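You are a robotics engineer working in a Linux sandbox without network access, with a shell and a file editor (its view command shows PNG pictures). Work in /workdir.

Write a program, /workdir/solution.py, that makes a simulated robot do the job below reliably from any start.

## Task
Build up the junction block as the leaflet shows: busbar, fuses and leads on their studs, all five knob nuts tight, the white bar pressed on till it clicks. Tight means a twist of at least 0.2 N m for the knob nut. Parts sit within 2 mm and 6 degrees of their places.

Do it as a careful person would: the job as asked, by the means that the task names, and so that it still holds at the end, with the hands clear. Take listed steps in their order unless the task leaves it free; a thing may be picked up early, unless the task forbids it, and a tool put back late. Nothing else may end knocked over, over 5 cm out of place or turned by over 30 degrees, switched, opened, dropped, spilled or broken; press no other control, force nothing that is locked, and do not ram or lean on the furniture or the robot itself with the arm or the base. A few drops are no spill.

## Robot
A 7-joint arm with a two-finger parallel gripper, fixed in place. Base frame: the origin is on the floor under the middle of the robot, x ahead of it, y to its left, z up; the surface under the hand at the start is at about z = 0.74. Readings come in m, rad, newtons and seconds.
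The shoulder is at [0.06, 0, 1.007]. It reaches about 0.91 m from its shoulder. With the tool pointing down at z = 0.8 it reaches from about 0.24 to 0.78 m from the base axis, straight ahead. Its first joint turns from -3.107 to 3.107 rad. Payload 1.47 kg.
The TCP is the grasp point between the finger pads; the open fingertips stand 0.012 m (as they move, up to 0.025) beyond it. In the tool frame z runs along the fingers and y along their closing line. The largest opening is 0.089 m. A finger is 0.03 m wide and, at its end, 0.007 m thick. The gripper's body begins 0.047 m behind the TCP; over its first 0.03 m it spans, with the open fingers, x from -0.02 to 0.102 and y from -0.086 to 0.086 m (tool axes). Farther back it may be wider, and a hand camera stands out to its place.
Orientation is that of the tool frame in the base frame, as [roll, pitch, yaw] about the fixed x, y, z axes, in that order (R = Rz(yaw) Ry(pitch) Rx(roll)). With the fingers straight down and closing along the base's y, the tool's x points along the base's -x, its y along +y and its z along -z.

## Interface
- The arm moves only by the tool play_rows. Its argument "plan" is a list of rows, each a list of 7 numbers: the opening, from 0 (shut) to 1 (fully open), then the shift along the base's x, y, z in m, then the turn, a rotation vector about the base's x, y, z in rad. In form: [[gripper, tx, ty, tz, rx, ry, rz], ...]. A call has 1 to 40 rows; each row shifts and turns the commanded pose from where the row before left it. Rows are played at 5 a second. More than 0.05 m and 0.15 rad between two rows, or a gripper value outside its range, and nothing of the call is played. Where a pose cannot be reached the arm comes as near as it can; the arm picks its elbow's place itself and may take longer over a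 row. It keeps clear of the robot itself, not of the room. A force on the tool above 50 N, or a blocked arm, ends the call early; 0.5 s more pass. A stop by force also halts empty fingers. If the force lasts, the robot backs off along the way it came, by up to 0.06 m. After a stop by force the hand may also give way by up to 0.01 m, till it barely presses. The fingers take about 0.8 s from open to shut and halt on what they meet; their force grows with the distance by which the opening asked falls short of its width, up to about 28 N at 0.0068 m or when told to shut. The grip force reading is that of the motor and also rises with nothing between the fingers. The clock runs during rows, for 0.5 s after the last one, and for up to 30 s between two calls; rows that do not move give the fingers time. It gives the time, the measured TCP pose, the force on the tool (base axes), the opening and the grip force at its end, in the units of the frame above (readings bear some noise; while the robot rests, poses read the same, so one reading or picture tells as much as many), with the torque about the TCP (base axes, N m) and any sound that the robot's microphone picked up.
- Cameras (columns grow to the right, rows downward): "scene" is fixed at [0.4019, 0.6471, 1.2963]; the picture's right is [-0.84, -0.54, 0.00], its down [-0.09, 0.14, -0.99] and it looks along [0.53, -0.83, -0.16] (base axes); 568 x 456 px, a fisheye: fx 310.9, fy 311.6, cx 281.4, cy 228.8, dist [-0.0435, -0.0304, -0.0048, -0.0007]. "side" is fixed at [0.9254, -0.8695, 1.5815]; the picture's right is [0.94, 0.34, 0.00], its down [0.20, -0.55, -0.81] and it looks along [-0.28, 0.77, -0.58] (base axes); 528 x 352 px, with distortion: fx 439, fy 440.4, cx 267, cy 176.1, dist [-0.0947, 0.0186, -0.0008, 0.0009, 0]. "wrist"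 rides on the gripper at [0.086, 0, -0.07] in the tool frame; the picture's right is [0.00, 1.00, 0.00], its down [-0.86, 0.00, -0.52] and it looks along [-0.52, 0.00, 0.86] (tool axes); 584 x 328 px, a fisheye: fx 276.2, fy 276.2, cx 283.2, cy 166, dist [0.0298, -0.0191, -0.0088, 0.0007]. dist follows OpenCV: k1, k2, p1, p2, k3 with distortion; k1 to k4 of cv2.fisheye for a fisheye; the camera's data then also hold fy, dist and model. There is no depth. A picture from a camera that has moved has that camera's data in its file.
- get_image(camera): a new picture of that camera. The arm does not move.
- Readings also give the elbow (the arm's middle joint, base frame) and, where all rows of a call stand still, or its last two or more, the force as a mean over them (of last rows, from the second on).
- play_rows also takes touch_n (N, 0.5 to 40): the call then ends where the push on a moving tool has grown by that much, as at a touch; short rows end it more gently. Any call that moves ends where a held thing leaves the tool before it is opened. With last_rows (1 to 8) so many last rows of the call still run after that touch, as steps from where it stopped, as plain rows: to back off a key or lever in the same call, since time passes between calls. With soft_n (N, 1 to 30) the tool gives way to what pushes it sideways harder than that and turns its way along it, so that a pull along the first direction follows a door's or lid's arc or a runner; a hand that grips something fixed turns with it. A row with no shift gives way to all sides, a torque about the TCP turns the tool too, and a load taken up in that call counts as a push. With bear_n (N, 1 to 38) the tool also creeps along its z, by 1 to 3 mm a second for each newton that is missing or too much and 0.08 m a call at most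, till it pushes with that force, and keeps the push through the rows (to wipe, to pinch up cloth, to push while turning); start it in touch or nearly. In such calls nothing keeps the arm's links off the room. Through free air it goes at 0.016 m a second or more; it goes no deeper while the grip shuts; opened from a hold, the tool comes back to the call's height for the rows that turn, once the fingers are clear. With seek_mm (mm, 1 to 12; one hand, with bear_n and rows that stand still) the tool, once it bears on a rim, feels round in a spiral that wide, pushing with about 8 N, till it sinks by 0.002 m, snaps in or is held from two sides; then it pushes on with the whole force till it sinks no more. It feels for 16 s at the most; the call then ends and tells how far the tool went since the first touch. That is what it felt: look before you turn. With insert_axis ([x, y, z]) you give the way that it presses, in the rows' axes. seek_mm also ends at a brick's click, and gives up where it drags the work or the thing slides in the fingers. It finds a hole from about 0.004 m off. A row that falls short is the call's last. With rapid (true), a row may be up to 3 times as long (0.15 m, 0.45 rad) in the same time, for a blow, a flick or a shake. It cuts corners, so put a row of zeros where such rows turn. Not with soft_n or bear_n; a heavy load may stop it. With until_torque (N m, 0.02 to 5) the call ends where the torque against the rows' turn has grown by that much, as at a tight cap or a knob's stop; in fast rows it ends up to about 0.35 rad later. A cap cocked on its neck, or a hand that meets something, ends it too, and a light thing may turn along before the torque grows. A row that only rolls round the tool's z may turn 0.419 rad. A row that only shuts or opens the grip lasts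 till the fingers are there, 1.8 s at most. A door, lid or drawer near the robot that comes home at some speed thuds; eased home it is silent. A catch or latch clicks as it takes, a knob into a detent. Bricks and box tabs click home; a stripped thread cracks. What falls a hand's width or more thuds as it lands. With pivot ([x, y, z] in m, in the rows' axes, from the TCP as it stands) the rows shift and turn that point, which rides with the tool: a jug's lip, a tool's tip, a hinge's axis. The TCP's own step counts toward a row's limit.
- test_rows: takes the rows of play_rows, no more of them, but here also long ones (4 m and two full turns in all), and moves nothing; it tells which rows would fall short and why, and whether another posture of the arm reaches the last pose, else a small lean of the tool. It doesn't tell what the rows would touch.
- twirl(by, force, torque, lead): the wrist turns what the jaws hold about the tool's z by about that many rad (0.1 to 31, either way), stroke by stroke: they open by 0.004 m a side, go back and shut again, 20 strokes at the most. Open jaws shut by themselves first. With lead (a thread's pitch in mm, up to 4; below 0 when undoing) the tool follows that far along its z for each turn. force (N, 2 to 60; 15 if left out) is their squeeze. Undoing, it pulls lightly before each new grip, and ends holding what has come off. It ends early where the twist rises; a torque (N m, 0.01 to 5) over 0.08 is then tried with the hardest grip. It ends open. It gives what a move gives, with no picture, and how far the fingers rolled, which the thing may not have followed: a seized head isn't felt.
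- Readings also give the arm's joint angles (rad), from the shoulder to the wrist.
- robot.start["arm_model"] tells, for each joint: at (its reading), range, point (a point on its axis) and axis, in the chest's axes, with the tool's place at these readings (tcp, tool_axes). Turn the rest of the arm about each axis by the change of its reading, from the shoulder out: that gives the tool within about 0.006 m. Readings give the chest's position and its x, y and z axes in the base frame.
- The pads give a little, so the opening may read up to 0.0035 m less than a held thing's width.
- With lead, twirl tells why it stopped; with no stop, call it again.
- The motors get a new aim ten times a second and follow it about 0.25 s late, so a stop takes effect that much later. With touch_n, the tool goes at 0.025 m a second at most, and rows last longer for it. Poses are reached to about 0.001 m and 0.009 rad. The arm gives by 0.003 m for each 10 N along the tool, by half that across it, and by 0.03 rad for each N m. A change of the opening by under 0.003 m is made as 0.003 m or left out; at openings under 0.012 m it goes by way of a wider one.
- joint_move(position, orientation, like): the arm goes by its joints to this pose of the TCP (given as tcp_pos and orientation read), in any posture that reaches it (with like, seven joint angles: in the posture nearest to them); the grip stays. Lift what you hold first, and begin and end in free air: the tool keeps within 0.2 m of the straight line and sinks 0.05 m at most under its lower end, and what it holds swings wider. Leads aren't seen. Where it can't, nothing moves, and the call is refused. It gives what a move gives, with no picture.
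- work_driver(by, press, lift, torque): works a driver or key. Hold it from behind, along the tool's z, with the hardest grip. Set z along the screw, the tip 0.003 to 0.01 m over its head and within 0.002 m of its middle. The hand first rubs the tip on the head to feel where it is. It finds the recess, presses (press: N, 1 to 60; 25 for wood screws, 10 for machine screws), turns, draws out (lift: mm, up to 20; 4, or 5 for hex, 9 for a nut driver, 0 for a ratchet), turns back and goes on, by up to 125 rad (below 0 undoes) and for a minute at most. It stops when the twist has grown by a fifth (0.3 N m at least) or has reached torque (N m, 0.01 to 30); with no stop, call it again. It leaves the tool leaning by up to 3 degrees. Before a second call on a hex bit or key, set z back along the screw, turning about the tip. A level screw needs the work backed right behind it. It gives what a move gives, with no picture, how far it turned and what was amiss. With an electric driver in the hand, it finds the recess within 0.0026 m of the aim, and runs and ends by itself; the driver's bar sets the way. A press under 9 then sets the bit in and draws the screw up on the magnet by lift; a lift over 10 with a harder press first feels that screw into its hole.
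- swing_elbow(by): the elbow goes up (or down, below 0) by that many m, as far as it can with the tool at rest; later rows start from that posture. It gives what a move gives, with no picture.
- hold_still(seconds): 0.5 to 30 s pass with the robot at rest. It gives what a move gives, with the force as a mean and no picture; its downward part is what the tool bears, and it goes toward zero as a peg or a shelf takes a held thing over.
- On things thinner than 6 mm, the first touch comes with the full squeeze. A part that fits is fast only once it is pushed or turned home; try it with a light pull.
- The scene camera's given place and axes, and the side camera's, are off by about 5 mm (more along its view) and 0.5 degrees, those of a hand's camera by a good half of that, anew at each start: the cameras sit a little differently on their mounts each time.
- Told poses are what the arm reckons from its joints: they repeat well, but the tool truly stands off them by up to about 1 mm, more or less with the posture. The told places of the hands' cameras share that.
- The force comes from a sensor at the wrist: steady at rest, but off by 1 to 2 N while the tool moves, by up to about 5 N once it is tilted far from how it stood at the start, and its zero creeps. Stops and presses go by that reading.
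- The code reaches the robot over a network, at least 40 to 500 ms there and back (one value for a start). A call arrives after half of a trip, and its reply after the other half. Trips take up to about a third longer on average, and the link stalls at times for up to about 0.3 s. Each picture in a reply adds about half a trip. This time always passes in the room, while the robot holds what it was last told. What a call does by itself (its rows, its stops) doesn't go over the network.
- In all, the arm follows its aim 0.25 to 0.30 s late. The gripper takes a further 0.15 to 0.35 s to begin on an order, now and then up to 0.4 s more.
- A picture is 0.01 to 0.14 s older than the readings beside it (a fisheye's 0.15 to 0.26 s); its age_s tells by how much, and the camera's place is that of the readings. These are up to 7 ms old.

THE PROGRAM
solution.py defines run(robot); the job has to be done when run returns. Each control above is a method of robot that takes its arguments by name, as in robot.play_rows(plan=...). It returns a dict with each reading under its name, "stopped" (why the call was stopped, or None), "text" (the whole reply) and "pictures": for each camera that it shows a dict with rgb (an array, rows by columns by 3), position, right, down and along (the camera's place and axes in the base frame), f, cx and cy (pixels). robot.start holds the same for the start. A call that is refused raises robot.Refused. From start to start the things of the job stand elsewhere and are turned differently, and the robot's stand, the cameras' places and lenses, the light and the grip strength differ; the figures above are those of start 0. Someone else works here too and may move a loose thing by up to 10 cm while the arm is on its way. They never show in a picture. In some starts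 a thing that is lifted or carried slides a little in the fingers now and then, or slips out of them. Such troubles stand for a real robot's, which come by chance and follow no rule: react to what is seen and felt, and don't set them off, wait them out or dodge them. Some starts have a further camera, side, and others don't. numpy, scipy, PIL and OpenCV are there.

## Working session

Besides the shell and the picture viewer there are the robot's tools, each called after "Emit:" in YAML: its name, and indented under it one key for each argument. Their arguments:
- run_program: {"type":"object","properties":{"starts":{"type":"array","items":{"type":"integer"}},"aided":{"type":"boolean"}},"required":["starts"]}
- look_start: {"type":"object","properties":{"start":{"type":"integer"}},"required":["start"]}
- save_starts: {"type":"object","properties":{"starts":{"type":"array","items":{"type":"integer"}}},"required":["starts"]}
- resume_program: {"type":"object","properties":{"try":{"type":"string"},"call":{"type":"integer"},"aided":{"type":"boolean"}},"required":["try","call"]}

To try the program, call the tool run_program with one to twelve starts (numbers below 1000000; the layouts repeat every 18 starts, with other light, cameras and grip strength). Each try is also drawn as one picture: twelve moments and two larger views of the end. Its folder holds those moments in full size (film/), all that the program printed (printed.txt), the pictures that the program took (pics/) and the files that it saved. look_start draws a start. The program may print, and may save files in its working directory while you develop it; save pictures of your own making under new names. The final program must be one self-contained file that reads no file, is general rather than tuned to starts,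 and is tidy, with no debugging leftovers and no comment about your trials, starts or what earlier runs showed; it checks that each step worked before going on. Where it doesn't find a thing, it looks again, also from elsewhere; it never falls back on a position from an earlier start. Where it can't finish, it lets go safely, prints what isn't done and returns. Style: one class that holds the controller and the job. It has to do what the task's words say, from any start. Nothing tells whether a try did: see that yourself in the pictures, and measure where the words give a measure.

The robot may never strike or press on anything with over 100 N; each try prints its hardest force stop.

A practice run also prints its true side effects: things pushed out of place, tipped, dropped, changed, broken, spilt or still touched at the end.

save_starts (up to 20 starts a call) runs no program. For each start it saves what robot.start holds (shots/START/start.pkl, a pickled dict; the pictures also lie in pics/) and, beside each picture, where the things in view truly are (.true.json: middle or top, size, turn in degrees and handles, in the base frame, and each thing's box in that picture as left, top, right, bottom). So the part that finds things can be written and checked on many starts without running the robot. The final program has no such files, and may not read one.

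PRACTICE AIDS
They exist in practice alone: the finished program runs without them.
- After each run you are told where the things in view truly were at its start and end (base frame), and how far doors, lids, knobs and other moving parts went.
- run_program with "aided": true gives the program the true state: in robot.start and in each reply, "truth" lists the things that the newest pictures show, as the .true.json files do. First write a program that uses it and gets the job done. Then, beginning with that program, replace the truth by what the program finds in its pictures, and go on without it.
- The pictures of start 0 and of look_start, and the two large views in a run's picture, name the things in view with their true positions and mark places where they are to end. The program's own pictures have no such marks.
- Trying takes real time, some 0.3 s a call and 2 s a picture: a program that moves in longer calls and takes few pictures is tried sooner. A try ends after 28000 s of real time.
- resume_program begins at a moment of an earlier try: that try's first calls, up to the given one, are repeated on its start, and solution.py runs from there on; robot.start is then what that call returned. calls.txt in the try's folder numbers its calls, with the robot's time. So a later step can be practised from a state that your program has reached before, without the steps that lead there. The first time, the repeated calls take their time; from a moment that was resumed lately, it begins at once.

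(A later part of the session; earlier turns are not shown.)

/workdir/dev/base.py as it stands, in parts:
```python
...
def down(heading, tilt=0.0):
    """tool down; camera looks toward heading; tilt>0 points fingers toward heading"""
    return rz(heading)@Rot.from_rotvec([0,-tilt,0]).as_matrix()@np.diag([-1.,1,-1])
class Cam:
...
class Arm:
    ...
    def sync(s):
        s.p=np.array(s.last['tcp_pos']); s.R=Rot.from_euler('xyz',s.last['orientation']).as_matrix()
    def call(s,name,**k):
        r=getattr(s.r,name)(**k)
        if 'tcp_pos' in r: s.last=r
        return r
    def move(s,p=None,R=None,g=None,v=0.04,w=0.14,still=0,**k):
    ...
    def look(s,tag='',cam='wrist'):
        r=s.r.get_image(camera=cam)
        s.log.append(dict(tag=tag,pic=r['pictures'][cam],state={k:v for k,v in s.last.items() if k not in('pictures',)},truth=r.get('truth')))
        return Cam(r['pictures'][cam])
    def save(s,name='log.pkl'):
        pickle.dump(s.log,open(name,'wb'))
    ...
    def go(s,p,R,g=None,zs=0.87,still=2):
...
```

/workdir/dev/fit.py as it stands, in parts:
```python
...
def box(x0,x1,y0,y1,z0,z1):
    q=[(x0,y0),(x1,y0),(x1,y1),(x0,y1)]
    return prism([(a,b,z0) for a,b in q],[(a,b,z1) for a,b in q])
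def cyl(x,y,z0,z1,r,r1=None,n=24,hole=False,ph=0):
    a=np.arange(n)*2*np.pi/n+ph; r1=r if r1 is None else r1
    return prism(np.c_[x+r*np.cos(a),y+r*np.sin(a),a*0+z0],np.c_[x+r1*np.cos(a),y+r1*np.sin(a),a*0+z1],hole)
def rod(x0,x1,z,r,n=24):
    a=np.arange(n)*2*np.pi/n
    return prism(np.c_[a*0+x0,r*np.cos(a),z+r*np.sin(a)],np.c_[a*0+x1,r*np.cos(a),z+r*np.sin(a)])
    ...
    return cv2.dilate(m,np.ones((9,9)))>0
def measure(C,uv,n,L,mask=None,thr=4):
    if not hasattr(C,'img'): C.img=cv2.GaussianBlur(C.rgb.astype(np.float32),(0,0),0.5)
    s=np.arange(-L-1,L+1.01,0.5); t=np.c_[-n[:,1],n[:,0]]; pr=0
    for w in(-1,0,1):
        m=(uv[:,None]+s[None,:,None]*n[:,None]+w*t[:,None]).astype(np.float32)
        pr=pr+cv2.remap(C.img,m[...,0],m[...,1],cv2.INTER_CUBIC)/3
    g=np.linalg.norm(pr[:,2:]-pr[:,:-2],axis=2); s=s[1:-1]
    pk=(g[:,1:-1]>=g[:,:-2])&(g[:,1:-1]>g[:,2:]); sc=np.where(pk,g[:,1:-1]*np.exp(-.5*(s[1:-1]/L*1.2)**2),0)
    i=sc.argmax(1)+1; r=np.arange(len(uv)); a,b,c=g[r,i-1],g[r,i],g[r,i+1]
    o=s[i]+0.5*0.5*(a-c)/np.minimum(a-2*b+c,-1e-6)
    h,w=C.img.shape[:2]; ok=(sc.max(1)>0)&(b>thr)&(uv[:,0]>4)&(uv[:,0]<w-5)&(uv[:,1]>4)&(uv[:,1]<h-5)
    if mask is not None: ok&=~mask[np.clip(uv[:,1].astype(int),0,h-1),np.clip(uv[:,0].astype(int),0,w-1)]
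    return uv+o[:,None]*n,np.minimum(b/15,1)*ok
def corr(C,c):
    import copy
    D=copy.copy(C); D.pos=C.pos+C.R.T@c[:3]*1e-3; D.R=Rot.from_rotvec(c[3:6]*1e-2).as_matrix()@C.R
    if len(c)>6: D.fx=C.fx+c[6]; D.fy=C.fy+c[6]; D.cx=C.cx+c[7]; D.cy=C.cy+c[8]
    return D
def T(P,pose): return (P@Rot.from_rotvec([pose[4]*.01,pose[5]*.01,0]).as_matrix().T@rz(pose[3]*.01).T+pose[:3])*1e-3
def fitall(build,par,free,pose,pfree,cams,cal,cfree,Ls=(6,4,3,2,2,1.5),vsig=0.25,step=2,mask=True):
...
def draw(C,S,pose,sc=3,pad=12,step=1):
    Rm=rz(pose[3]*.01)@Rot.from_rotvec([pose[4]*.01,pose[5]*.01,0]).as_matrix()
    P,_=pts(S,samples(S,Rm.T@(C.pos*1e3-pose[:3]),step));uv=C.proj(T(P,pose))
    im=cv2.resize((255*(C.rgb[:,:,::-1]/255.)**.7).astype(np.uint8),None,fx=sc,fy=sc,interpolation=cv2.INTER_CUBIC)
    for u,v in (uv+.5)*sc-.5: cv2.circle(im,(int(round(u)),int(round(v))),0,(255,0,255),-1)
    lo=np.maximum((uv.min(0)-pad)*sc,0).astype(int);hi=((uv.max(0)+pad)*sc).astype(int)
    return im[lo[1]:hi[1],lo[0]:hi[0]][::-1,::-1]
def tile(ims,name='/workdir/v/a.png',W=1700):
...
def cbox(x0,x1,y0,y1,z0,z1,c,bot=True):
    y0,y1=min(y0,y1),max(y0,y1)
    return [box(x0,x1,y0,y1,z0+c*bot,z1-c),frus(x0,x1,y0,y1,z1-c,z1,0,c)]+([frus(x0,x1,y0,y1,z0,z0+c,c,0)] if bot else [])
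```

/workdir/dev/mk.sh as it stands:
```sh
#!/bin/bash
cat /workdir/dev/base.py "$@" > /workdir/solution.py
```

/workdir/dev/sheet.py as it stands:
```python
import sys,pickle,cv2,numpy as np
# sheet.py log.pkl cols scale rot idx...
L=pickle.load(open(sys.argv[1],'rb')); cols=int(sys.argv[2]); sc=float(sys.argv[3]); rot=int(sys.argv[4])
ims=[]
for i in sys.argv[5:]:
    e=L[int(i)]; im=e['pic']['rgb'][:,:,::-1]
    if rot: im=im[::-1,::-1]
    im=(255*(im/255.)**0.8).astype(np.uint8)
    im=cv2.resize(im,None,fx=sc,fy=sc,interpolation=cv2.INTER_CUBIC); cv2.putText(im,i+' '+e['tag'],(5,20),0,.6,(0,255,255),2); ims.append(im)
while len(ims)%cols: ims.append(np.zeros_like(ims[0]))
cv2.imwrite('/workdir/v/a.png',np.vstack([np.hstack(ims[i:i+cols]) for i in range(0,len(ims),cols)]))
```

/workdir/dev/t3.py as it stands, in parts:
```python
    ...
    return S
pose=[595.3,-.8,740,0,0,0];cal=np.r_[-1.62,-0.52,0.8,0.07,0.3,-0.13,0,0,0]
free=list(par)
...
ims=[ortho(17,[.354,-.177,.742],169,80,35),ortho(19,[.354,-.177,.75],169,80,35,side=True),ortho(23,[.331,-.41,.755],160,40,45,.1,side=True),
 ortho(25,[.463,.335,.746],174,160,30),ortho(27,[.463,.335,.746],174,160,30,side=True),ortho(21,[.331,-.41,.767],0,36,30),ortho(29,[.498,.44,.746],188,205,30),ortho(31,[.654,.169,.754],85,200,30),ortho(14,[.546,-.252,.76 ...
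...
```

View /workdir/v/a.png

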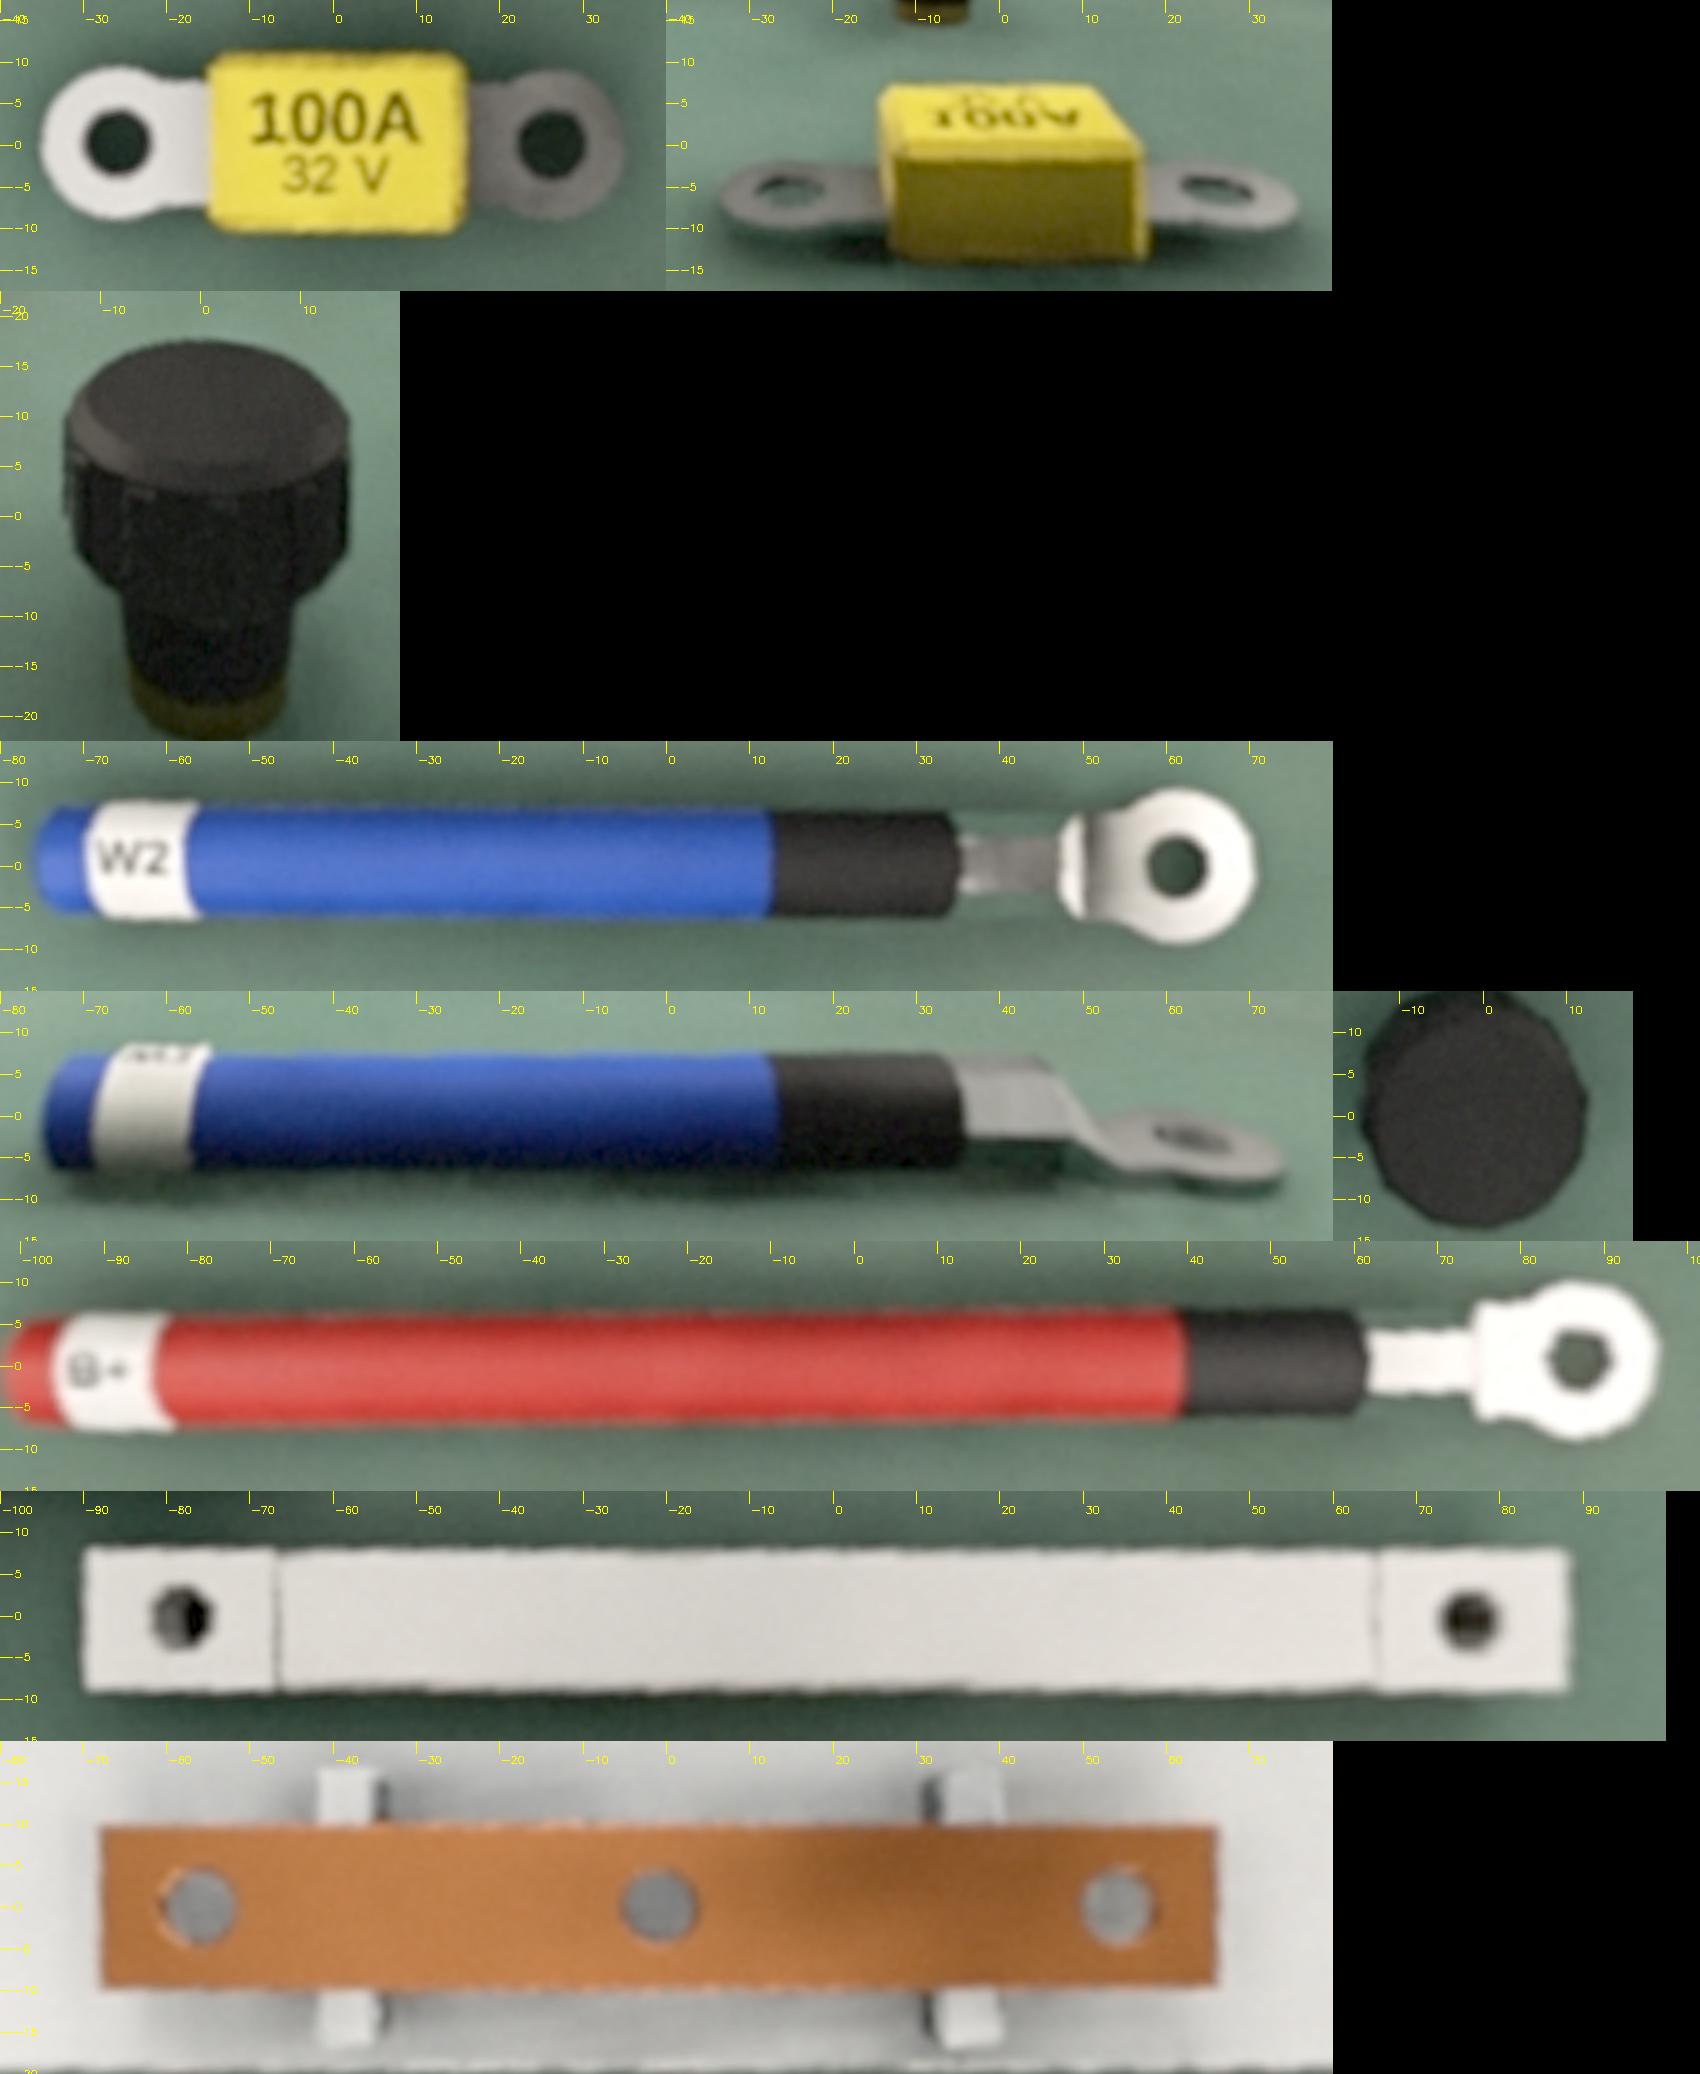

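```bash
cd /workdir; python3 - <<'EOF'
s=open('dev/fit.py').read()
s=s.replace("""    o=s[i]+0.5*0.5*(a-c)/np.minimum(a-2*b+c,-1e-6)
""","""    o=s[i]+0.5*0.5*(a-c)/np.minimum(a-2*b+c,-1e-6)
    if GAM[0]!=1:
        pl=np.maximum(pr,0)**GAM[0]; gl=np.linalg.norm(pl[:,2:]-pl[:,:-2],axis=2)
        j=i.copy()
        for _ in range(2):
            j=np.clip(j+np.where(gl[r,j+1]>gl[r,j],1,np.where(gl[r,j-1]>gl[r,j],-1,0)),1,len(s)-2)
        a2,b2,c2=gl[r,j-1],gl[r,j],gl[r,j+1]
        o=s[j]+np.clip(0.25*(a2-c2)/np.minimum(a2-2*b2+c2,-1e-6),-.3,.3)
""").replace("def measure(","GAM=[1]\ndef measure(")
open('dev/fit.py','w').write(s)
EOF
cat > dev/t4.py <<'EOF'
from fit import *
L=pickle.load(open('runs/004_start6/log.pkl','rb'))
cal=np.r_[-1.58,-0.36,1.2,-0.07,0.32,-0.15,0,0,0]
def fuse(p):
    return cbox(-p.bx,p.bx,-p.by,p.by,0,p.bz,p.ch,False)+[box(-p.h,p.h,-p.w,p.w,p.z0,p.z1)]+[cyl(s*p.h,0,p.z0,p.z1,r,hole=r<5) for s in(1,-1) for r in(p.ro,p.ri)]
def lead(p):
    return [rod(-p.l,-p.a,p.zc,p.r),rod(-p.a,-p.b,p.zc,p.r2),rod(-p.b,-p.c,p.zc,p.r3,6),box(-p.d,-p.ri-1,-p.w,p.w,p.z0,p.z1),cyl(0,0,p.z0,p.z1,p.ro),cyl(0,0,p.z0,p.z1,p.ri,hole=True)]
def bus(p):
    return [box(-p.l,p.l,-p.w,p.w,0,p.t)]+[cyl(s*p.h,0,0,p.t,p.ri,hole=True) for s in(1,0,-1)]
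def bar(p):
    return [box(-p.l,p.l,-p.w,p.w,0,p.t)]+[cyl(s*p.h,0,0,p.t,p.ri,hole=True) for s in(1,-1)]
def nut(p):
    return [cyl(0,0,0,p.z1,p.r1),cyl(0,0,p.z1,p.z2,p.r2),cyl(0,0,p.z2,p.z3,p.r3),cyl(0,0,p.z3,p.z4,p.r3,p.r4)]
d=np.radians(1)*100
jobs=[(fuse,dict(bx=14,by=9.5,bz=14,ch=1,h=25.5,w=7,z0=2,z1=4,ro=8.7,ri=4.2),[354,-177,740,169*d,0,0],range(17,21)),
(lead,dict(l=135,a=48,b=26,c=14,d=11,zc=6.2,r=6.2,r2=6.4,r3=6.2,w=6.3,z0=0,z1=2.5,ro=9,ri=4.2),[463-61.5*.9945,335+61.5*.1045,740,174*d,0,0],range(25,29)),
(lead,dict(l=186,a=48,b=26,c=14,d=11,zc=6.2,r=6.2,r2=6.4,r3=6.2,w=6.3,z0=0,z1=2.5,ro=9,ri=4.2),[498-87*.99,440-87*.139,740,188*d,0,0],range(29,31)),
(bus,dict(l=67,w=10,t=3,h=55,ri=4.5),[546,-252,758,84*d,0,0],range(13,17)),
(bar,dict(l=88,w=8,t=14,h=77,ri=3.8),[654,169,740,85*d,0,0],range(31,33)),
(nut,dict(z1=2.5,r1=8,z2=13,r2=8,z3=25.5,r3=13.2,z4=27.5,r4=11.5),[331,-410,740,0,0,0],range(21,25))]
for g in(1,2.2):
  GAM[0]=g;ims=[]
  for b,par,pose,idx in jobs:
    cams=[Cam(L[i]['pic']) for i in idx]
    import io,contextlib
    with contextlib.redirect_stdout(io.StringIO()): _,pose,_,vo=fitall(b,par,[],pose,[0,1,3],cams,cal,[],Ls=(6,4,3),step=1)
    par,pose,_,vo=fitall(b,par,list(par),pose,[0,1,3],cams,cal,[],Ls=(3,3,2,2,2),step=1,vsig=0.3)
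    for k in (0,2) if len(cams)>2 and b is not bus else (0,):
        C=corr(cams[k],cal);C.pos=C.pos+vo[k]*1e-3;im=draw(C,b(NS(**par)),pose,3,6);ims.append(im if im.shape[0]<im.shape[1]*1.5 else np.rot90(im))
tile(ims)
EOF
time python3 dev/t4.py; sed -i 's/^pose=\[595.3/GAM[0]=2.2;pose=[595.3/' dev/t3.py; cp v/a.png v/b.png; python3 dev/t3.py
```

```text
med 0.212 pose [ 353.6  -177.31  740.    294.5     0.      0.  ] cal [-1.58 -0.36  1.2  -0.07  0.32 -0.15  0.    0.    0.  ]
{'bx': 14.17, 'by': 9.72, 'bz': 14.3, 'ch': 1.59, 'h': 25.48, 'w': 7.24, 'z0': 4.78, 'z1': 4.78, 'ro': 8.8, 'ri': 4.06}
med 0.252 pose [400.54 341.55 740.   303.12   0.     0.  ] cal [-1.58 -0.36  1.2  -0.07  0.32 -0.15  0.    0.    0.  ]
{'l': 134.61, 'a': 45.64, 'b': 26.02, 'c': 13.6, 'd': 12.0, 'zc': 6.75, 'r': 6.47, 'r2': 6.58, 'r3': 6.24, 'w': 6.84, 'z0': 0.39, 'z1': 3.16, 'ro': 9.26, 'ri': 3.99}
med 0.238 pose [410.37 427.01 740.   328.92   0.     0.  ] cal [-1.58 -0.36  1.2  -0.07  0.32 -0.15  0.    0.    0.  ]
{'l': 185.53, 'a': 51.23, 'b': 30.05, 'c': 16.7, 'd': 12.51, 'zc': 7.27, 'r': 6.37, 'r2': 6.47, 'r3': 6.52, 'w': 6.89, 'z0': 0.73, 'z1': 3.16, 'ro': 9.4, 'ri': 3.88}
med 0.207 pose [ 545.74 -252.87  758.    146.61    0.      0.  ] cal [-1.58 -0.36  1.2  -0.07  0.32 -0.15  0.    0.    0.  ]
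{'l': 67.12, 'w': 9.84, 't': 2.84, 'h': 55.32, 'ri': 4.43}
med 0.178 pose [654.76 168.88 740.   148.35   0.     0.  ] cal [-1.58 -0.36  1.2  -0.07  0.32 -0.15  0.    0.    0.  ]
{'l': 89.16, 'w': 8.34, 't': 12.56, 'h': 78.05, 'ri': 3.99}
med 0.263 pose [ 329.98 -410.87  740.      2.56    0.      0.  ] cal [-1.58 -0.36  1.2  -0.07  0.32 -0.15  0.    0.    0.  ]
{'z1': 0.34, 'r1': 7.54, 'z2': 16.17, 'r2': 7.84, 'z3': 26.49, 'r3': 13.6, 'z4': 28.03, 'r4': 11.92}
med 0.213 pose [ 353.66 -177.28  740.    294.53    0.      0.  ] cal [-1.58 -0.36  1.2  -0.07  0.32 -0.15  0.    0.    0.  ]
{'bx': 14.01, 'by': 9.44, 'bz': 14.17, 'ch': 1.48, 'h': 25.48, 'w': 6.99, 'z0': 4.81, 'z1': 4.83, 'ro': 8.56, 'ri': 4.41}
med 0.354 pose [400.55 341.56 740.   303.03   0.     0.  ] cal [-1.58 -0.36  1.2  -0.07  0.32 -0.15  0.    0.    0.  ]
{'l': 134.61, 'a': 46.53, 'b': 27.96, 'c': 13.82, 'd': 10.54, 'zc': 6.91, 'r': 6.35, 'r2': 6.84, 'r3': 6.1, 'w': 6.58, 'z0': -0.19, 'z1': 3.23, 'ro': 9.0, 'ri': 4.35}
med 0.338 pose [410.38 426.95 740.   329.16   0.     0.  ] cal [-1.58 -0.36  1.2  -0.07  0.32 -0.15  0.    0.    0.  ]
{'l': 185.6, 'a': 45.44, 'b': 28.27, 'c': 17.01, 'd': 12.34, 'zc': 7.94, 'r': 5.76, 'r2': 6.73, 'r3': 6.24, 'w': 6.54, 'z0': 0.06, 'z1': 3.21, 'ro': 9.06, 'ri': 4.35}
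med 0.255 pose [ 545.75 -252.88  758.    146.6     0.      0.  ] cal [-1.58 -0.36  1.2  -0.07  0.32 -0.15  0.    0.    0.  ]
{'l': 67.34, 'w': 10.09, 't': 2.98, 'h': 55.37, 'ri': 4.47}
med 0.181 pose [654.74 168.98 740.   148.33   0.     0.  ] cal [-1.58 -0.36  1.2  -0.07  0.32 -0.15  0.    0.    0.  ]
{'l': 88.98, 'w': 8.01, 't': 12.3, 'h': 77.88, 'ri': 4.0}
med 0.238 pose [ 3.300e+02 -4.109e+02  7.400e+02  5.600e-01  0.000e+00  0.000e+00] cal [-1.58 -0.36  1.2  -0.07  0.32 -0.15  0.    0.    0.  ]
{'z1': 0.09, 'r1': 7.98, 'z2': 15.68, 'r2': 8.03, 'z3': 26.75, 'r3': 13.65, 'z4': 28.15, 'r4': 12.09}
med 0.241 pose [ 5.9515e+02 -7.9000e-01  7.4000e+02  1.0000e-01  0.0000e+00  0.0000e+00] cal [-1.65 -0.12  1.2  -0.13  0.29 -0.1   0.    0.    0.  ]
{'sy': 54.95, 'sx': 50.84, 'zr': 53.07, 'zf': 56.18, 'sr': 3.73, 'br': 11.26, 'bzr': 41.28, 'bzf': 44.17, 'dz': 30.73, 'dx0': -72.39, 'dx1': 22.69, 'dy': 88.17, 'lz': 20.82, 'cx0': -143.63, 'cx1': -127.64, 'cy': 88.23, 'cz': 59.64, 'tz': 59.52, 'sz': 45.13, 'sw': 7.01, 'px': -135.58, 'py': 77.08, 'pz': 66.83, 'pr': 3.5, 'plx0': -153.28, 'plx1': 32.4, 'ply': 107.38, 'plz': 7.97, 'bx0': -146.69, 'bx1': 25.82, 'by': 101.31, 'bor': 3.92, 'boz': 8.9, 'ch': 2.99, 'pt': 70.62, 'ptr': 1.91, 'tc': 0.01, 'sc': 0.04, 'db': 7.87, 'lc': -0.02, 'pc': -0.01}
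[[ 0.04 -0.11 -0.01  0.01  0.02  0.24 -0.03  0.03 -0.01 -0.2   0.06 -0.03]
 [-0.36  0.06  0.27 -0.13  0.05 -0.06  0.27 -0.12  0.15 -0.    0.08 -0.2 ]
 [-0.1  -0.27 -0.01 -0.05  0.05 -0.05  0.09 -0.05 -0.   -0.04  0.25  0.18]]
real	0m4.069s
user	0m5.412s
sys	0m0.196s
```

View /workdir/v/b.png

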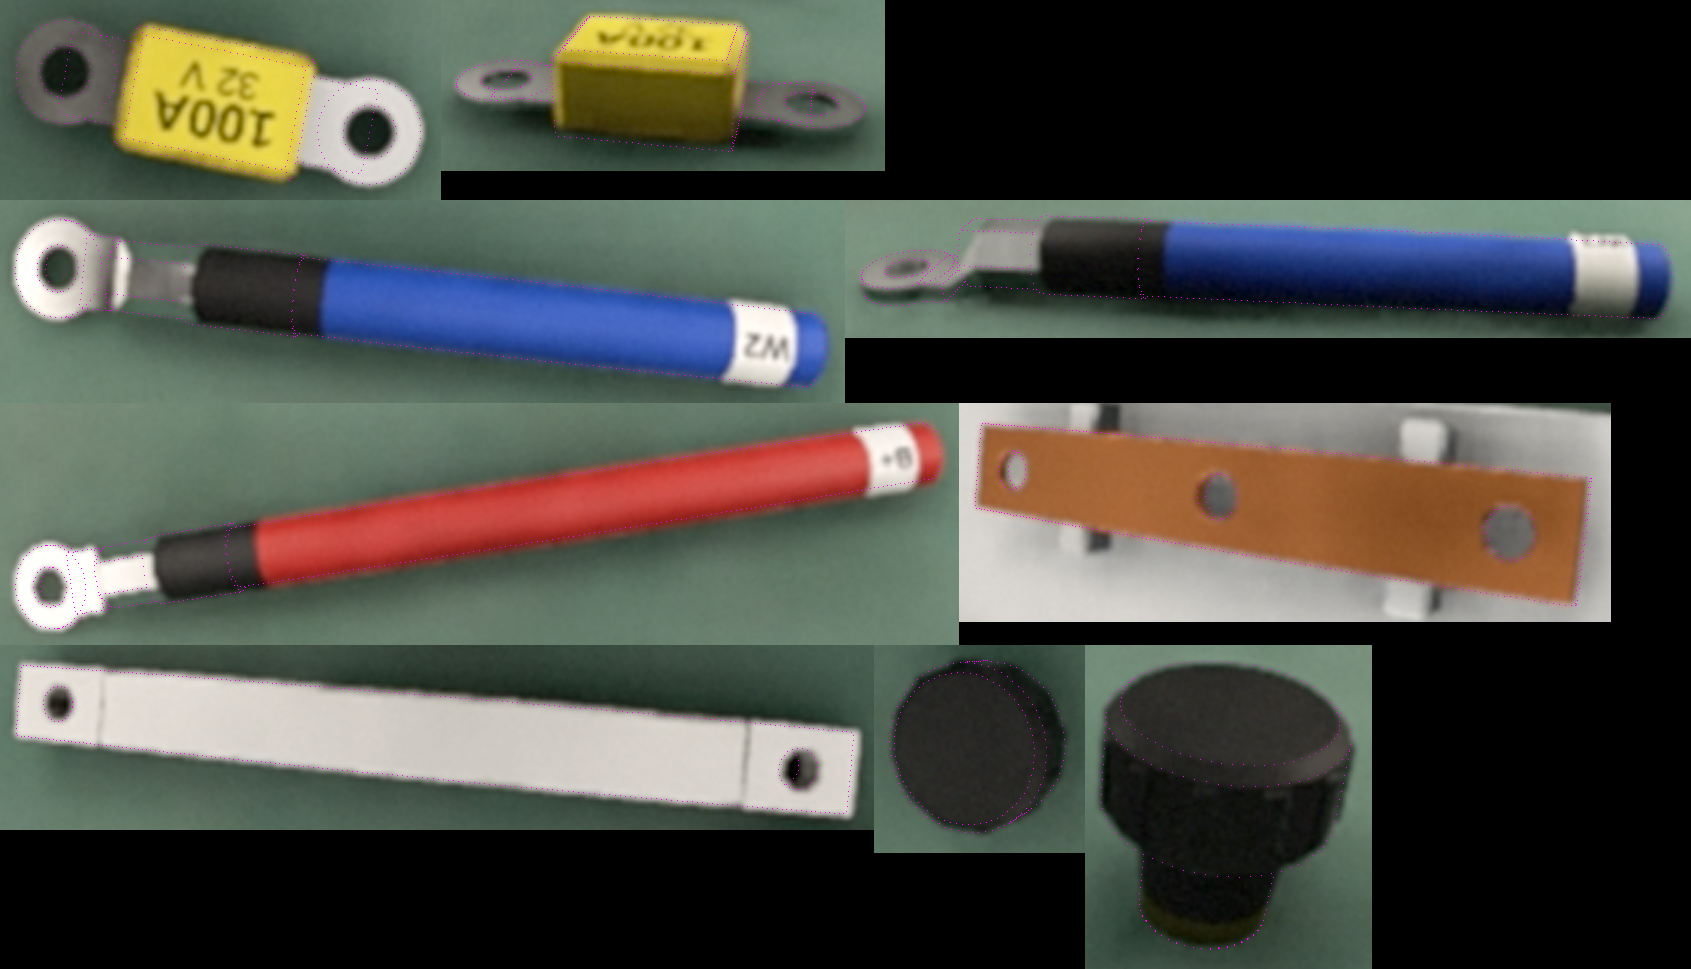

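```bash
cd /workdir
cat > dev/e2.py <<'EOF'
def run(robot):
    A=Arm(robot); pi=np.pi; d=np.radians
    def show(tag,r):
        print(tag,'t',r['t'],'p',r['tcp_pos'],'o',r['orientation'],'F',r.get('mean force',r['ft_force']),'T',r['ft_torque'],'w',r['grip_width'],r['grasp_force'],(r['stopped'] or '')[:60],[l for l in r['text'].split('\n') if l.split(':')[0] not in ('t','tcp_pos','orientation','ft_force','mean force','ft_torque','grip_width','grasp_force','joint angles','elbow','chest position','chest axes') and not l.startswith(('joints allow','stopped'))])
    def settle(p,R):
        for i in range(3):
            A.sync(); e=(np.array(p)-A.p)*1e3; w=Rot.from_matrix(R@A.R.T).as_rotvec()
            print('   err',e.round(2),(w*1e3).round(1))
            if np.abs(e).max()<0.2 and np.abs(w).max()<0.002 or i==2: break
            A.move(p,R,still=1)
    def pick(x,y,tip,h,w):
        R=down(h); p=np.array([x,y,740+25.3+tip])*1e-3
        A.go(p+[0,0,.03],R,g=(w+14)/88.8,zs=0.89); settle(p+[0,0,.03],R)
        show('down',A.move(p,v=.005,touch_n=4)); show('grip',A.move(g=0,still=1)); A.sync()
        show('lift',A.move(A.p+[0,0,.03],v=.015,still=2)); A.look('held')
    def place(x,y,tip,h,w,hover=22,touch=4):
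        R=down(h); p=np.array([595.25+x,-0.8+y,740+25.3+tip])*1e-3
        A.go(p+[0,0,hover*1e-3],R,zs=0.87); settle(p+[0,0,hover*1e-3],R); A.look('hover')
        show('ins',A.move(p-[0,0,.001],v=.002,touch_n=touch)); print('   gap',A.last['tcp_pos'][2]*1e3-p[2]*1e3); A.sync(); A.look('in')
    def release(w):
        show('open',A.move(g=(w+8)/88.8,still=1)); A.sync(); A.move(A.p+[0,0,.04],v=.015,still=2); A.look('done')
    pick(545.75,-252.88,15.5,d(84),20); place(0,0,41,d(90),20); release(20)
    pick(353.63,-177.3,5.5,d(168.75),19); place(-25.5,55,40.2+5.5,pi,19); release(19)
    a=d(173.65); pick(400.55-44*np.cos(a),341.56-44*np.sin(a),1.5,a-pi+d(0),13); place(-51-44,55,45+1.5,pi,13); release(13)
    pick(368,-88,15,pi,27); place(0,55,45+15,pi,27,hover=15)
    for i in range(4):
        r=A.call('twirl',by=20,force=15,lead=1.25,torque=0.3); show('twirl',r); A.sync(); A.look('tw')
        if 'twist' in r['text'] and 'rose' in r['text']: break
    A.g=A.last['grip_width']/.0888; release(30)
    pick(654.75,168.9,3,d(85),16); place(-136,0,59.5+3,d(90),16,hover=16,touch=5)
    for f in (10,20,30):
        show('bear',A.move(still=8,bear_n=f))
    A.sync(); release(16)
    A.save()
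EOF
dev/mk.sh dev/e2.py
```

```text
(no output)
```

Emit:
run_program:
  starts: [6]

```text
start 6: the program ran to its end; ended at 289 s after 89 calls; force stops 0; side effects: none; picture: runs/005_start6/film.png
truly, at the start (base frame, m): copper busbar middle [0.546, -0.252, 0.759], turned -96.0 degrees; yellow strip fuse middle [0.354, -0.177, 0.747], turned 79.0 degrees; blue strip fuse middle [0.461, -0.51, 0.747], turned 42.0 degrees; red battery lead middle [0.498, 0.44, 0.746], turned 98.0 degrees; yellow battery lead middle [0.406, 0.155, 0.746], turned 154.0 degrees; blue battery lead middle [0.463, 0.335, 0.746], turned 84.0 degrees; knob nut middle [0.629, -0.16, 0.754], turned -132.0 degrees; knob nut middle [0.653, -0.064, 0.754], turned 130.0 degrees; knob nut middle [0.306, -0.362, 0.754], turned -172.0 degrees; knob nut middle [0.653, -0.26, 0.754], turned 81.0 degrees; knob nut middle [0.368, -0.088, 0.754], turned -73.0 degrees; white clamp bar middle [0.654, 0.169, 0.747], turned 85.0 degrees; green strip fuse middle [0.4, -0.28, 0.747], turned -90.0 degrees; nut board middle [0.52, -0.249, 0.749], turned -96.0 degrees
truly, at the end (base frame, m): copper busbar middle [0.595, -0.001, 0.781], turned -90.0 degrees; yellow strip fuse middle [0.57, 0.055, 0.787], turned 90.0 degrees; blue strip fuse middle [0.461, -0.51, 0.747], turned 42.0 degrees; red battery lead middle [0.498, 0.44, 0.746], turned 98.0 degrees; yellow battery lead middle [0.406, 0.155, 0.746], turned 154.0 degrees; blue battery lead middle [0.481, 0.054, 0.791], turned -90.0 degrees; knob nut middle [0.629, -0.16, 0.754], turned -132.0 degrees; knob nut middle [0.653, -0.064, 0.754], turned 130.0 degrees; knob nut middle [0.306, -0.362, 0.754], turned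 -172.0 degrees; knob nut middle [0.653, -0.26, 0.754], turned 81.0 degrees; knob nut middle [0.595, 0.055, 0.798], turned -96.0 degrees; white clamp bar middle [0.46, 0.0, 0.806], turned 90.0 degrees; nut board middle [0.52, -0.249, 0.749], turned -96.0 degrees; green strip fuse middle [0.4, -0.28, 0.747], turned -90.0 degrees; leaflet middle [0.804, -0.018, 0.873], turned -85.0 degrees
ed by as much as was asked; the commanded pose now lies on the row's line, as far along as the tool got
ins t 93.5 p [0.5951, 0.0543, 0.8334] o [-3.14, -0.004, 0.007] F [0.0, 0.4, 0.5] T [-0.01, 0.03, 0.01] w 0.0264 28.0 stopped in row 6: the force on the tool changed by as much a []
   gap 8.100000000000023
twirl t 159.2 p [0.5964, 0.0543, 0.8308] o [3.138, -0.002, 2.965] F [-0.04, 0.01, -0.08] T [-0.02, -0.02, 0.0] w 0.0393 0.0  ['fingers rolled: 19.024', 'strokes: 7']
twirl t 221.1 p [0.5954, 0.0546, 0.8281] o [-3.138, 0.011, 3.131] F [-0.04, 0.3, -0.15] T [-0.02, -0.01, 0.01] w 0.0393 0.0  ['fingers rolled: 15.533', 'strokes: 6']
twirl t 255.3 p [0.5961, 0.0541, 0.8278] o [-3.138, -0.011, -0.372] F [-0.24, 0.17, -0.12] T [-0.04, -0.01, 0.0] w 0.0393 0.2 the twist at the wrist rose to the torque asked for ['fingers rolled: 3.194', 'strokes: 4']
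open t 256.5 p [0.5961, 0.0541, 0.8278] o [-3.138, -0.011, -0.372] F [-0.26, 0.25, -0.14] T [-0.02, -0.01, 0.0] w 0.0393 0.1  []
   err [ 0.65 -0.2   0.4 ] [ 0.1  1.6 -7.1]
   err [-0.45 -0.5   0.5 ] [0.3 3.6 1.9]
   err [-0.85  0.7  -0.6 ] [-0.5 -5.6  1.9]
down t 266.1 p [0.6546, 0.1687, 0.7681] o [3.135, 0.0, -1.66] F [-0.1, 0.0, 0.0] T [0.0, -0.02, 0.0] w 0.0304 0.1  []
grip t 267.8 p [0.6547, 0.1687, 0.7684] o [3.135, 0.0, -1.66] F [-0.25, 0.08, 0.31] T [-0.02, -0.02, 0.02] w 0.016 28.3  []
lift t 269.4 p [0.6545, 0.1686, 0.7985] o [3.136, 0.0, -1.66] F [-0.26, 0.18, -0.41] T [-0.03, -0.05, 0.0] w 0.016 27.5  []
   err [ 0.85 -0.5  -0.1 ] [-2.  -1.6  1.2]
   err [-0.25 -0.4   0.1 ] [-2.   0.4  1.2]
   err [-0.35  0.7   0.3 ] [-2.   0.4  1.2]
stopped stopped in row 8: the force on the tool changed by as much as was asked; the commanded pose now lies on the row's line, as far along as the tool got
ins t 276.9 p [0.4598, -0.0006, 0.8335] o [3.142, 0.002, -1.571] F [0.3, 0.2, -0.1] T [-0.01, -0.01, 0.04] w 0.016 28.3 stopped in row 8: the force on the tool changed by as much a []
   gap 5.7000000000000455
bear t 279.5 p [0.4605, -0.0003, 0.8286] o [3.14, 0.002, -1.571] F [-2.27, 1.8, 8.37] T [-0.1, 0.23, 0.01] w 0.016 28.1  []
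bear t 281.9 p [0.4605, -0.0003, 0.8285] o [3.142, 0.002, -1.571] F [-7.21, 2.15, 19.15] T [-0.12, 0.28, 0.02] w 0.016 28.1  []
bear t 284.3 p [0.4602, 0.0002, 0.8274] o [3.142, 0.004, -1.571] F [-12.14, 1.82, 28.58] T [-0.06, 0.37, 0.02] w 0.016 27.7  ['heard: snap']
open t 286.8 p [0.4602, 0.0002, 0.8274] o [3.14, 0.002, -1.571] F [-0.3, 0.19, 0.29] T [-0.02, -0.01, 0.02] w 0.024 0.1  []
```

```bash
cd /workdir; cat runs/005_start6/printed.txt | cut -c1-420 | head -c 7000
```

```text
   err [ 0.15 -0.38 -0.1 ] [-2.6  3.9  1.5]
   err [ 0.15  0.82 -0.3 ] [-2.6 -5.4  1.5]
   err [ 0.15 -0.48 -0.2 ] [5.4 3.  1.5]
down t 7.9 p [0.5456, -0.2534, 0.7805] o [-3.138, -0.005, -1.677] F [0.1, -0.2, 0.3] T [0.03, 0.02, 0.0] w 0.0337 0.0  []
grip t 9.5 p [0.5457, -0.2534, 0.7806] o [-3.138, -0.005, -1.677] F [0.23, -0.14, 0.24] T [0.02, 0.03, 0.0] w 0.0201 28.0  []
lift t 11.2 p [0.5458, -0.2532, 0.8103] o [-3.138, -0.005, -1.677] F [0.02, 0.12, -0.48] T [-0.05, 0.02, 0.0] w 0.0201 27.9  []
   err [-0.05 -0.6   0.3 ] [ 2.  -0.6 -6.8]
   err [-0.25  0.2  -0.6 ] [ 2.  -0.6  2.2]
   err [-0.15  0.6   0.8 ] [-7.  -0.4  2.2]
ins t 19.8 p [0.5954, -0.0008, 0.8064] o [-3.142, 0.007, -1.573] F [0.3, -0.2, -0.5] T [0.03, 0.05, -0.01] w 0.0201 27.9  []
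   gap 0.09999999999990905
open t 21.4 p [0.5955, -0.0007, 0.8066] o [-3.142, 0.007, -1.573] F [0.32, -0.18, 0.01] T [0.02, 0.04, -0.01] w 0.0275 0.1  []
   err [0.43 0.   0.4 ] [ 0.6 -0.1 -4.3]
   err [-0.57 -0.1   0.3 ] [-0.6  0.1  4.7]
   err [ 0.63  0.   -0.4 ] [-0.6  0.1 -4.3]
down t 31.8 p [0.3538, -0.1778, 0.7707] o [-3.141, 0.0, -0.192] F [0.6, -0.2, 0.2] T [0.03, 0.08, 0.0] w 0.0337 0.0  []
grip t 33.4 p [0.3537, -0.1778, 0.7707] o [-3.141, 0.0, -0.192] F [0.43, -0.1, 0.22] T [0.02, 0.09, 0.0] w 0.0189 28.0  []
lift t 35.0 p [0.3535, -0.1775, 0.8012] o [-3.141, -0.003, -0.194] F [-0.07, 0.32, 0.0] T [-0.05, 0.0, 0.0] w 0.0189 27.9  []
   err [ 0.25 -0.9  -0.2 ] [1.6 7.  5. ]
   err [-0.85  0.6   0.  ] [ 1.6 -2.  -4. ]
   err [ 0.05 -0.2   0.5 ] [-1.6 -2.   0. ]
ins t 44.1 p [0.5696, 0.0544, 0.8108] o [-3.14, 0.004, 0.0] F [0.1, 0.0, 1.8] T [-0.01, 0.1, 0.0] w 0.0189 28.1  []
   gap -0.20000000000004547
open t 45.7 p [0.5692, 0.0544, 0.8103] o [-3.14, 0.004, 0.0] F [0.09, 0.15, 0.82] T [-0.04, -0.02, 0.0] w 0.0269 0.0  []
   err [-0.42  0.09  0.4 ] [-0.8 -1.9 -1.2]
   err [-0.52 -0.01  0.1 ] [-0.8 -1.9  0.8]
   err [0.68 0.09 0.1 ] [ 0.4 -2.1 -1.2]
down t 57.9 p [0.4445, 0.337, 0.7671] o [-3.141, -0.002, 3.032] F [0.2, 0.4, 0.4] T [-0.06, 0.04, 0.01] w 0.0269 0.1  []
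grip t 59.4 p [0.4446, 0.3368, 0.7672] o [-3.141, -0.002, 3.032] F [0.09, 0.43, 0.51] T [-0.1, -0.01, 0.01] w 0.0128 27.8  []
lift t 61.0 p [0.4442, 0.3364, 0.7969] o [-3.141, -0.004, 3.032] F [0.24, 0.21, -0.75] T [-0.03, 0.04, 0.0] w 0.0128 27.8  []
   err [0.55 0.   0.3 ] [-1.6 -2.   2. ]
   err [-0.45  0.2  -0.3 ] [-1.6 -2.   2. ]
   err [ 0.65  0.1  -0.1 ] [-1.6 -2.   2. ]
ins t 72.8 p [0.5018, 0.054, 0.8118] o [-3.14, -0.002, -0.002] F [0.2, 0.0, 1.2] T [-0.01, -0.11, 0.01] w 0.0128 27.6  []
   gap 0.0
open t 74.4 p [0.5011, 0.054, 0.8108] o [-3.14, -0.002, -0.002] F [0.36, 0.01, 0.54] T [0.02, 0.0, 0.0] w 0.0207 0.0  []
   err [ 0.5 -0.1 -0.4] [ 5.6 -3.  -7. ]
   err [-0.4 -0.3  0.5] [-3.6 -3.   2. ]
   err [-0.3 -0.3  0.4] [-3.6  5.   2. ]
down t 82.9 p [0.3673, -0.088, 0.7812] o [-3.138, -0.003, -0.002] F [0.4, 0.1, 0.0] T [-0.02, 0.07, 0.01] w 0.0408 0.1  []
grip t 84.3 p [0.3674, -0.088, 0.7813] o [-3.138, -0.003, -0.002] F [0.43, 0.24, 0.1] T [-0.03, 0.06, 0.01] w 0.0264 27.7  []
lift t 85.9 p [0.3678, -0.088, 0.8112] o [-3.138, -0.005, -0.002] F [0.0, -0.04, -0.22] T [0.02, 0.02, 0.0] w 0.0264 28.2  []
   err [-0.25  0.2   0.7 ] [0.6 4.  2. ]
   err [-0.55  0.3   0.2 ] [-0.6 -5.   2. ]
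   err [ 0.75 -0.6  -0.3 ] [ 0.6  2.  -7. ]
stopped stopped in row 6: the force on the tool changed by as much as was asked; the commanded pose now lies on the row's line, as far along as the tool got
ins t 93.5 p [0.5951, 0.0543, 0.8334] o [-3.14, -0.004, 0.007] F [0.0, 0.4, 0.5] T [-0.01, 0.03, 0.01] w 0.0264 28.0 stopped in row 6: the force on the tool changed by as much a []
   gap 8.100000000000023
twirl t 159.2 p [0.5964, 0.0543, 0.8308] o [3.138, -0.002, 2.965] F [-0.04, 0.01, -0.08] T [-0.02, -0.02, 0.0] w 0.0393 0.0  ['fingers rolled: 19.024', 'strokes: 7']
twirl t 221.1 p [0.5954, 0.0546, 0.8281] o [-3.138, 0.011, 3.131] F [-0.04, 0.3, -0.15] T [-0.02, -0.01, 0.01] w 0.0393 0.0  ['fingers rolled: 15.533', 'strokes: 6']
twirl t 255.3 p [0.5961, 0.0541, 0.8278] o [-3.138, -0.011, -0.372] F [-0.24, 0.17, -0.12] T [-0.04, -0.01, 0.0] w 0.0393 0.2 the twist at the wrist rose to the torque asked for ['fingers rolled: 3.194', 'strokes: 4']
open t 256.5 p [0.5961, 0.0541, 0.8278] o [-3.138, -0.011, -0.372] F [-0.26, 0.25, -0.14] T [-0.02, -0.01, 0.0] w 0.0393 0.1  []
   err [ 0.65 -0.2   0.4 ] [ 0.1  1.6 -7.1]
   err [-0.45 -0.5   0.5 ] [0.3 3.6 1.9]
   err [-0.85  0.7  -0.6 ] [-0.5 -5.6  1.9]
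down t 266.1 p [0.6546, 0.1687, 0.7681] o [3.135, 0.0, -1.66] F [-0.1, 0.0, 0.0] T [0.0, -0.02, 0.0] w 0.0304 0.1  []
grip t 267.8 p [0.6547, 0.1687, 0.7684] o [3.135, 0.0, -1.66] F [-0.25, 0.08, 0.31] T [-0.02, -0.02, 0.02] w 0.016 28.3  []
lift t 269.4 p [0.6545, 0.1686, 0.7985] o [3.136, 0.0, -1.66] F [-0.26, 0.18, -0.41] T [-0.03, -0.05, 0.0] w 0.016 27.5  []
   err [ 0.85 -0.5  -0.1 ] [-2.  -1.6  1.2]
   err [-0.25 -0.4   0.1 ] [-2.   0.4  1.2]
   err [-0.35  0.7   0.3 ] [-2.   0.4  1.2]
stopped stopped in row 8: the force on the tool changed by as much as was asked; the commanded pose now lies on the row's line, as far along as the tool got
ins t 276.9 p [0.4598, -0.0006, 0.8335] o [3.142, 0.002, -1.571] F [0.3, 0.2, -0.1] T [-0.01, -0.01, 0.04] w 0.016 28.3 stopped in row 8: the force on the tool changed by as much a []
   gap 5.7000000000000455
bear t 279.5 p [0.4605, -0.0003, 0.8286] o [3.14, 0.002, -1.571] F [-2.27, 1.8, 8.37] T [-0.1, 0.23, 0.01] w 0.016 28.1  []
bear t 281.9 p [0.4605, -0.0003, 0.8285] o [3.142, 0.002, -1.571] F [-7.21, 2.15, 19.15] T [-0.12, 0.28, 0.02] w 0.016 28.1  []
bear t 284.3 p [0.4602, 0.0002, 0.8274] o [3.142, 0.004, -1.571] F [-12.14, 1.82, 28.58] T [-0.06, 0.37, 0.02] w 0.016 27.7  ['heard: snap']
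open t 286.8 p [0.4602, 0.0002, 0.8274] o [3.14, 0.002, -1.571] F [-0.3, 0.19, 0.29] T [-0.02, -0.01, 0.02] w 0.024 0.1  []
```

```bash
cd /workdir
python3 dev/sheet.py runs/005_start6/log.pkl 3 1 1 0 1 2 4 5 6 8 9 10 12 13 17 19 20 21
```

```text
(no output)
```

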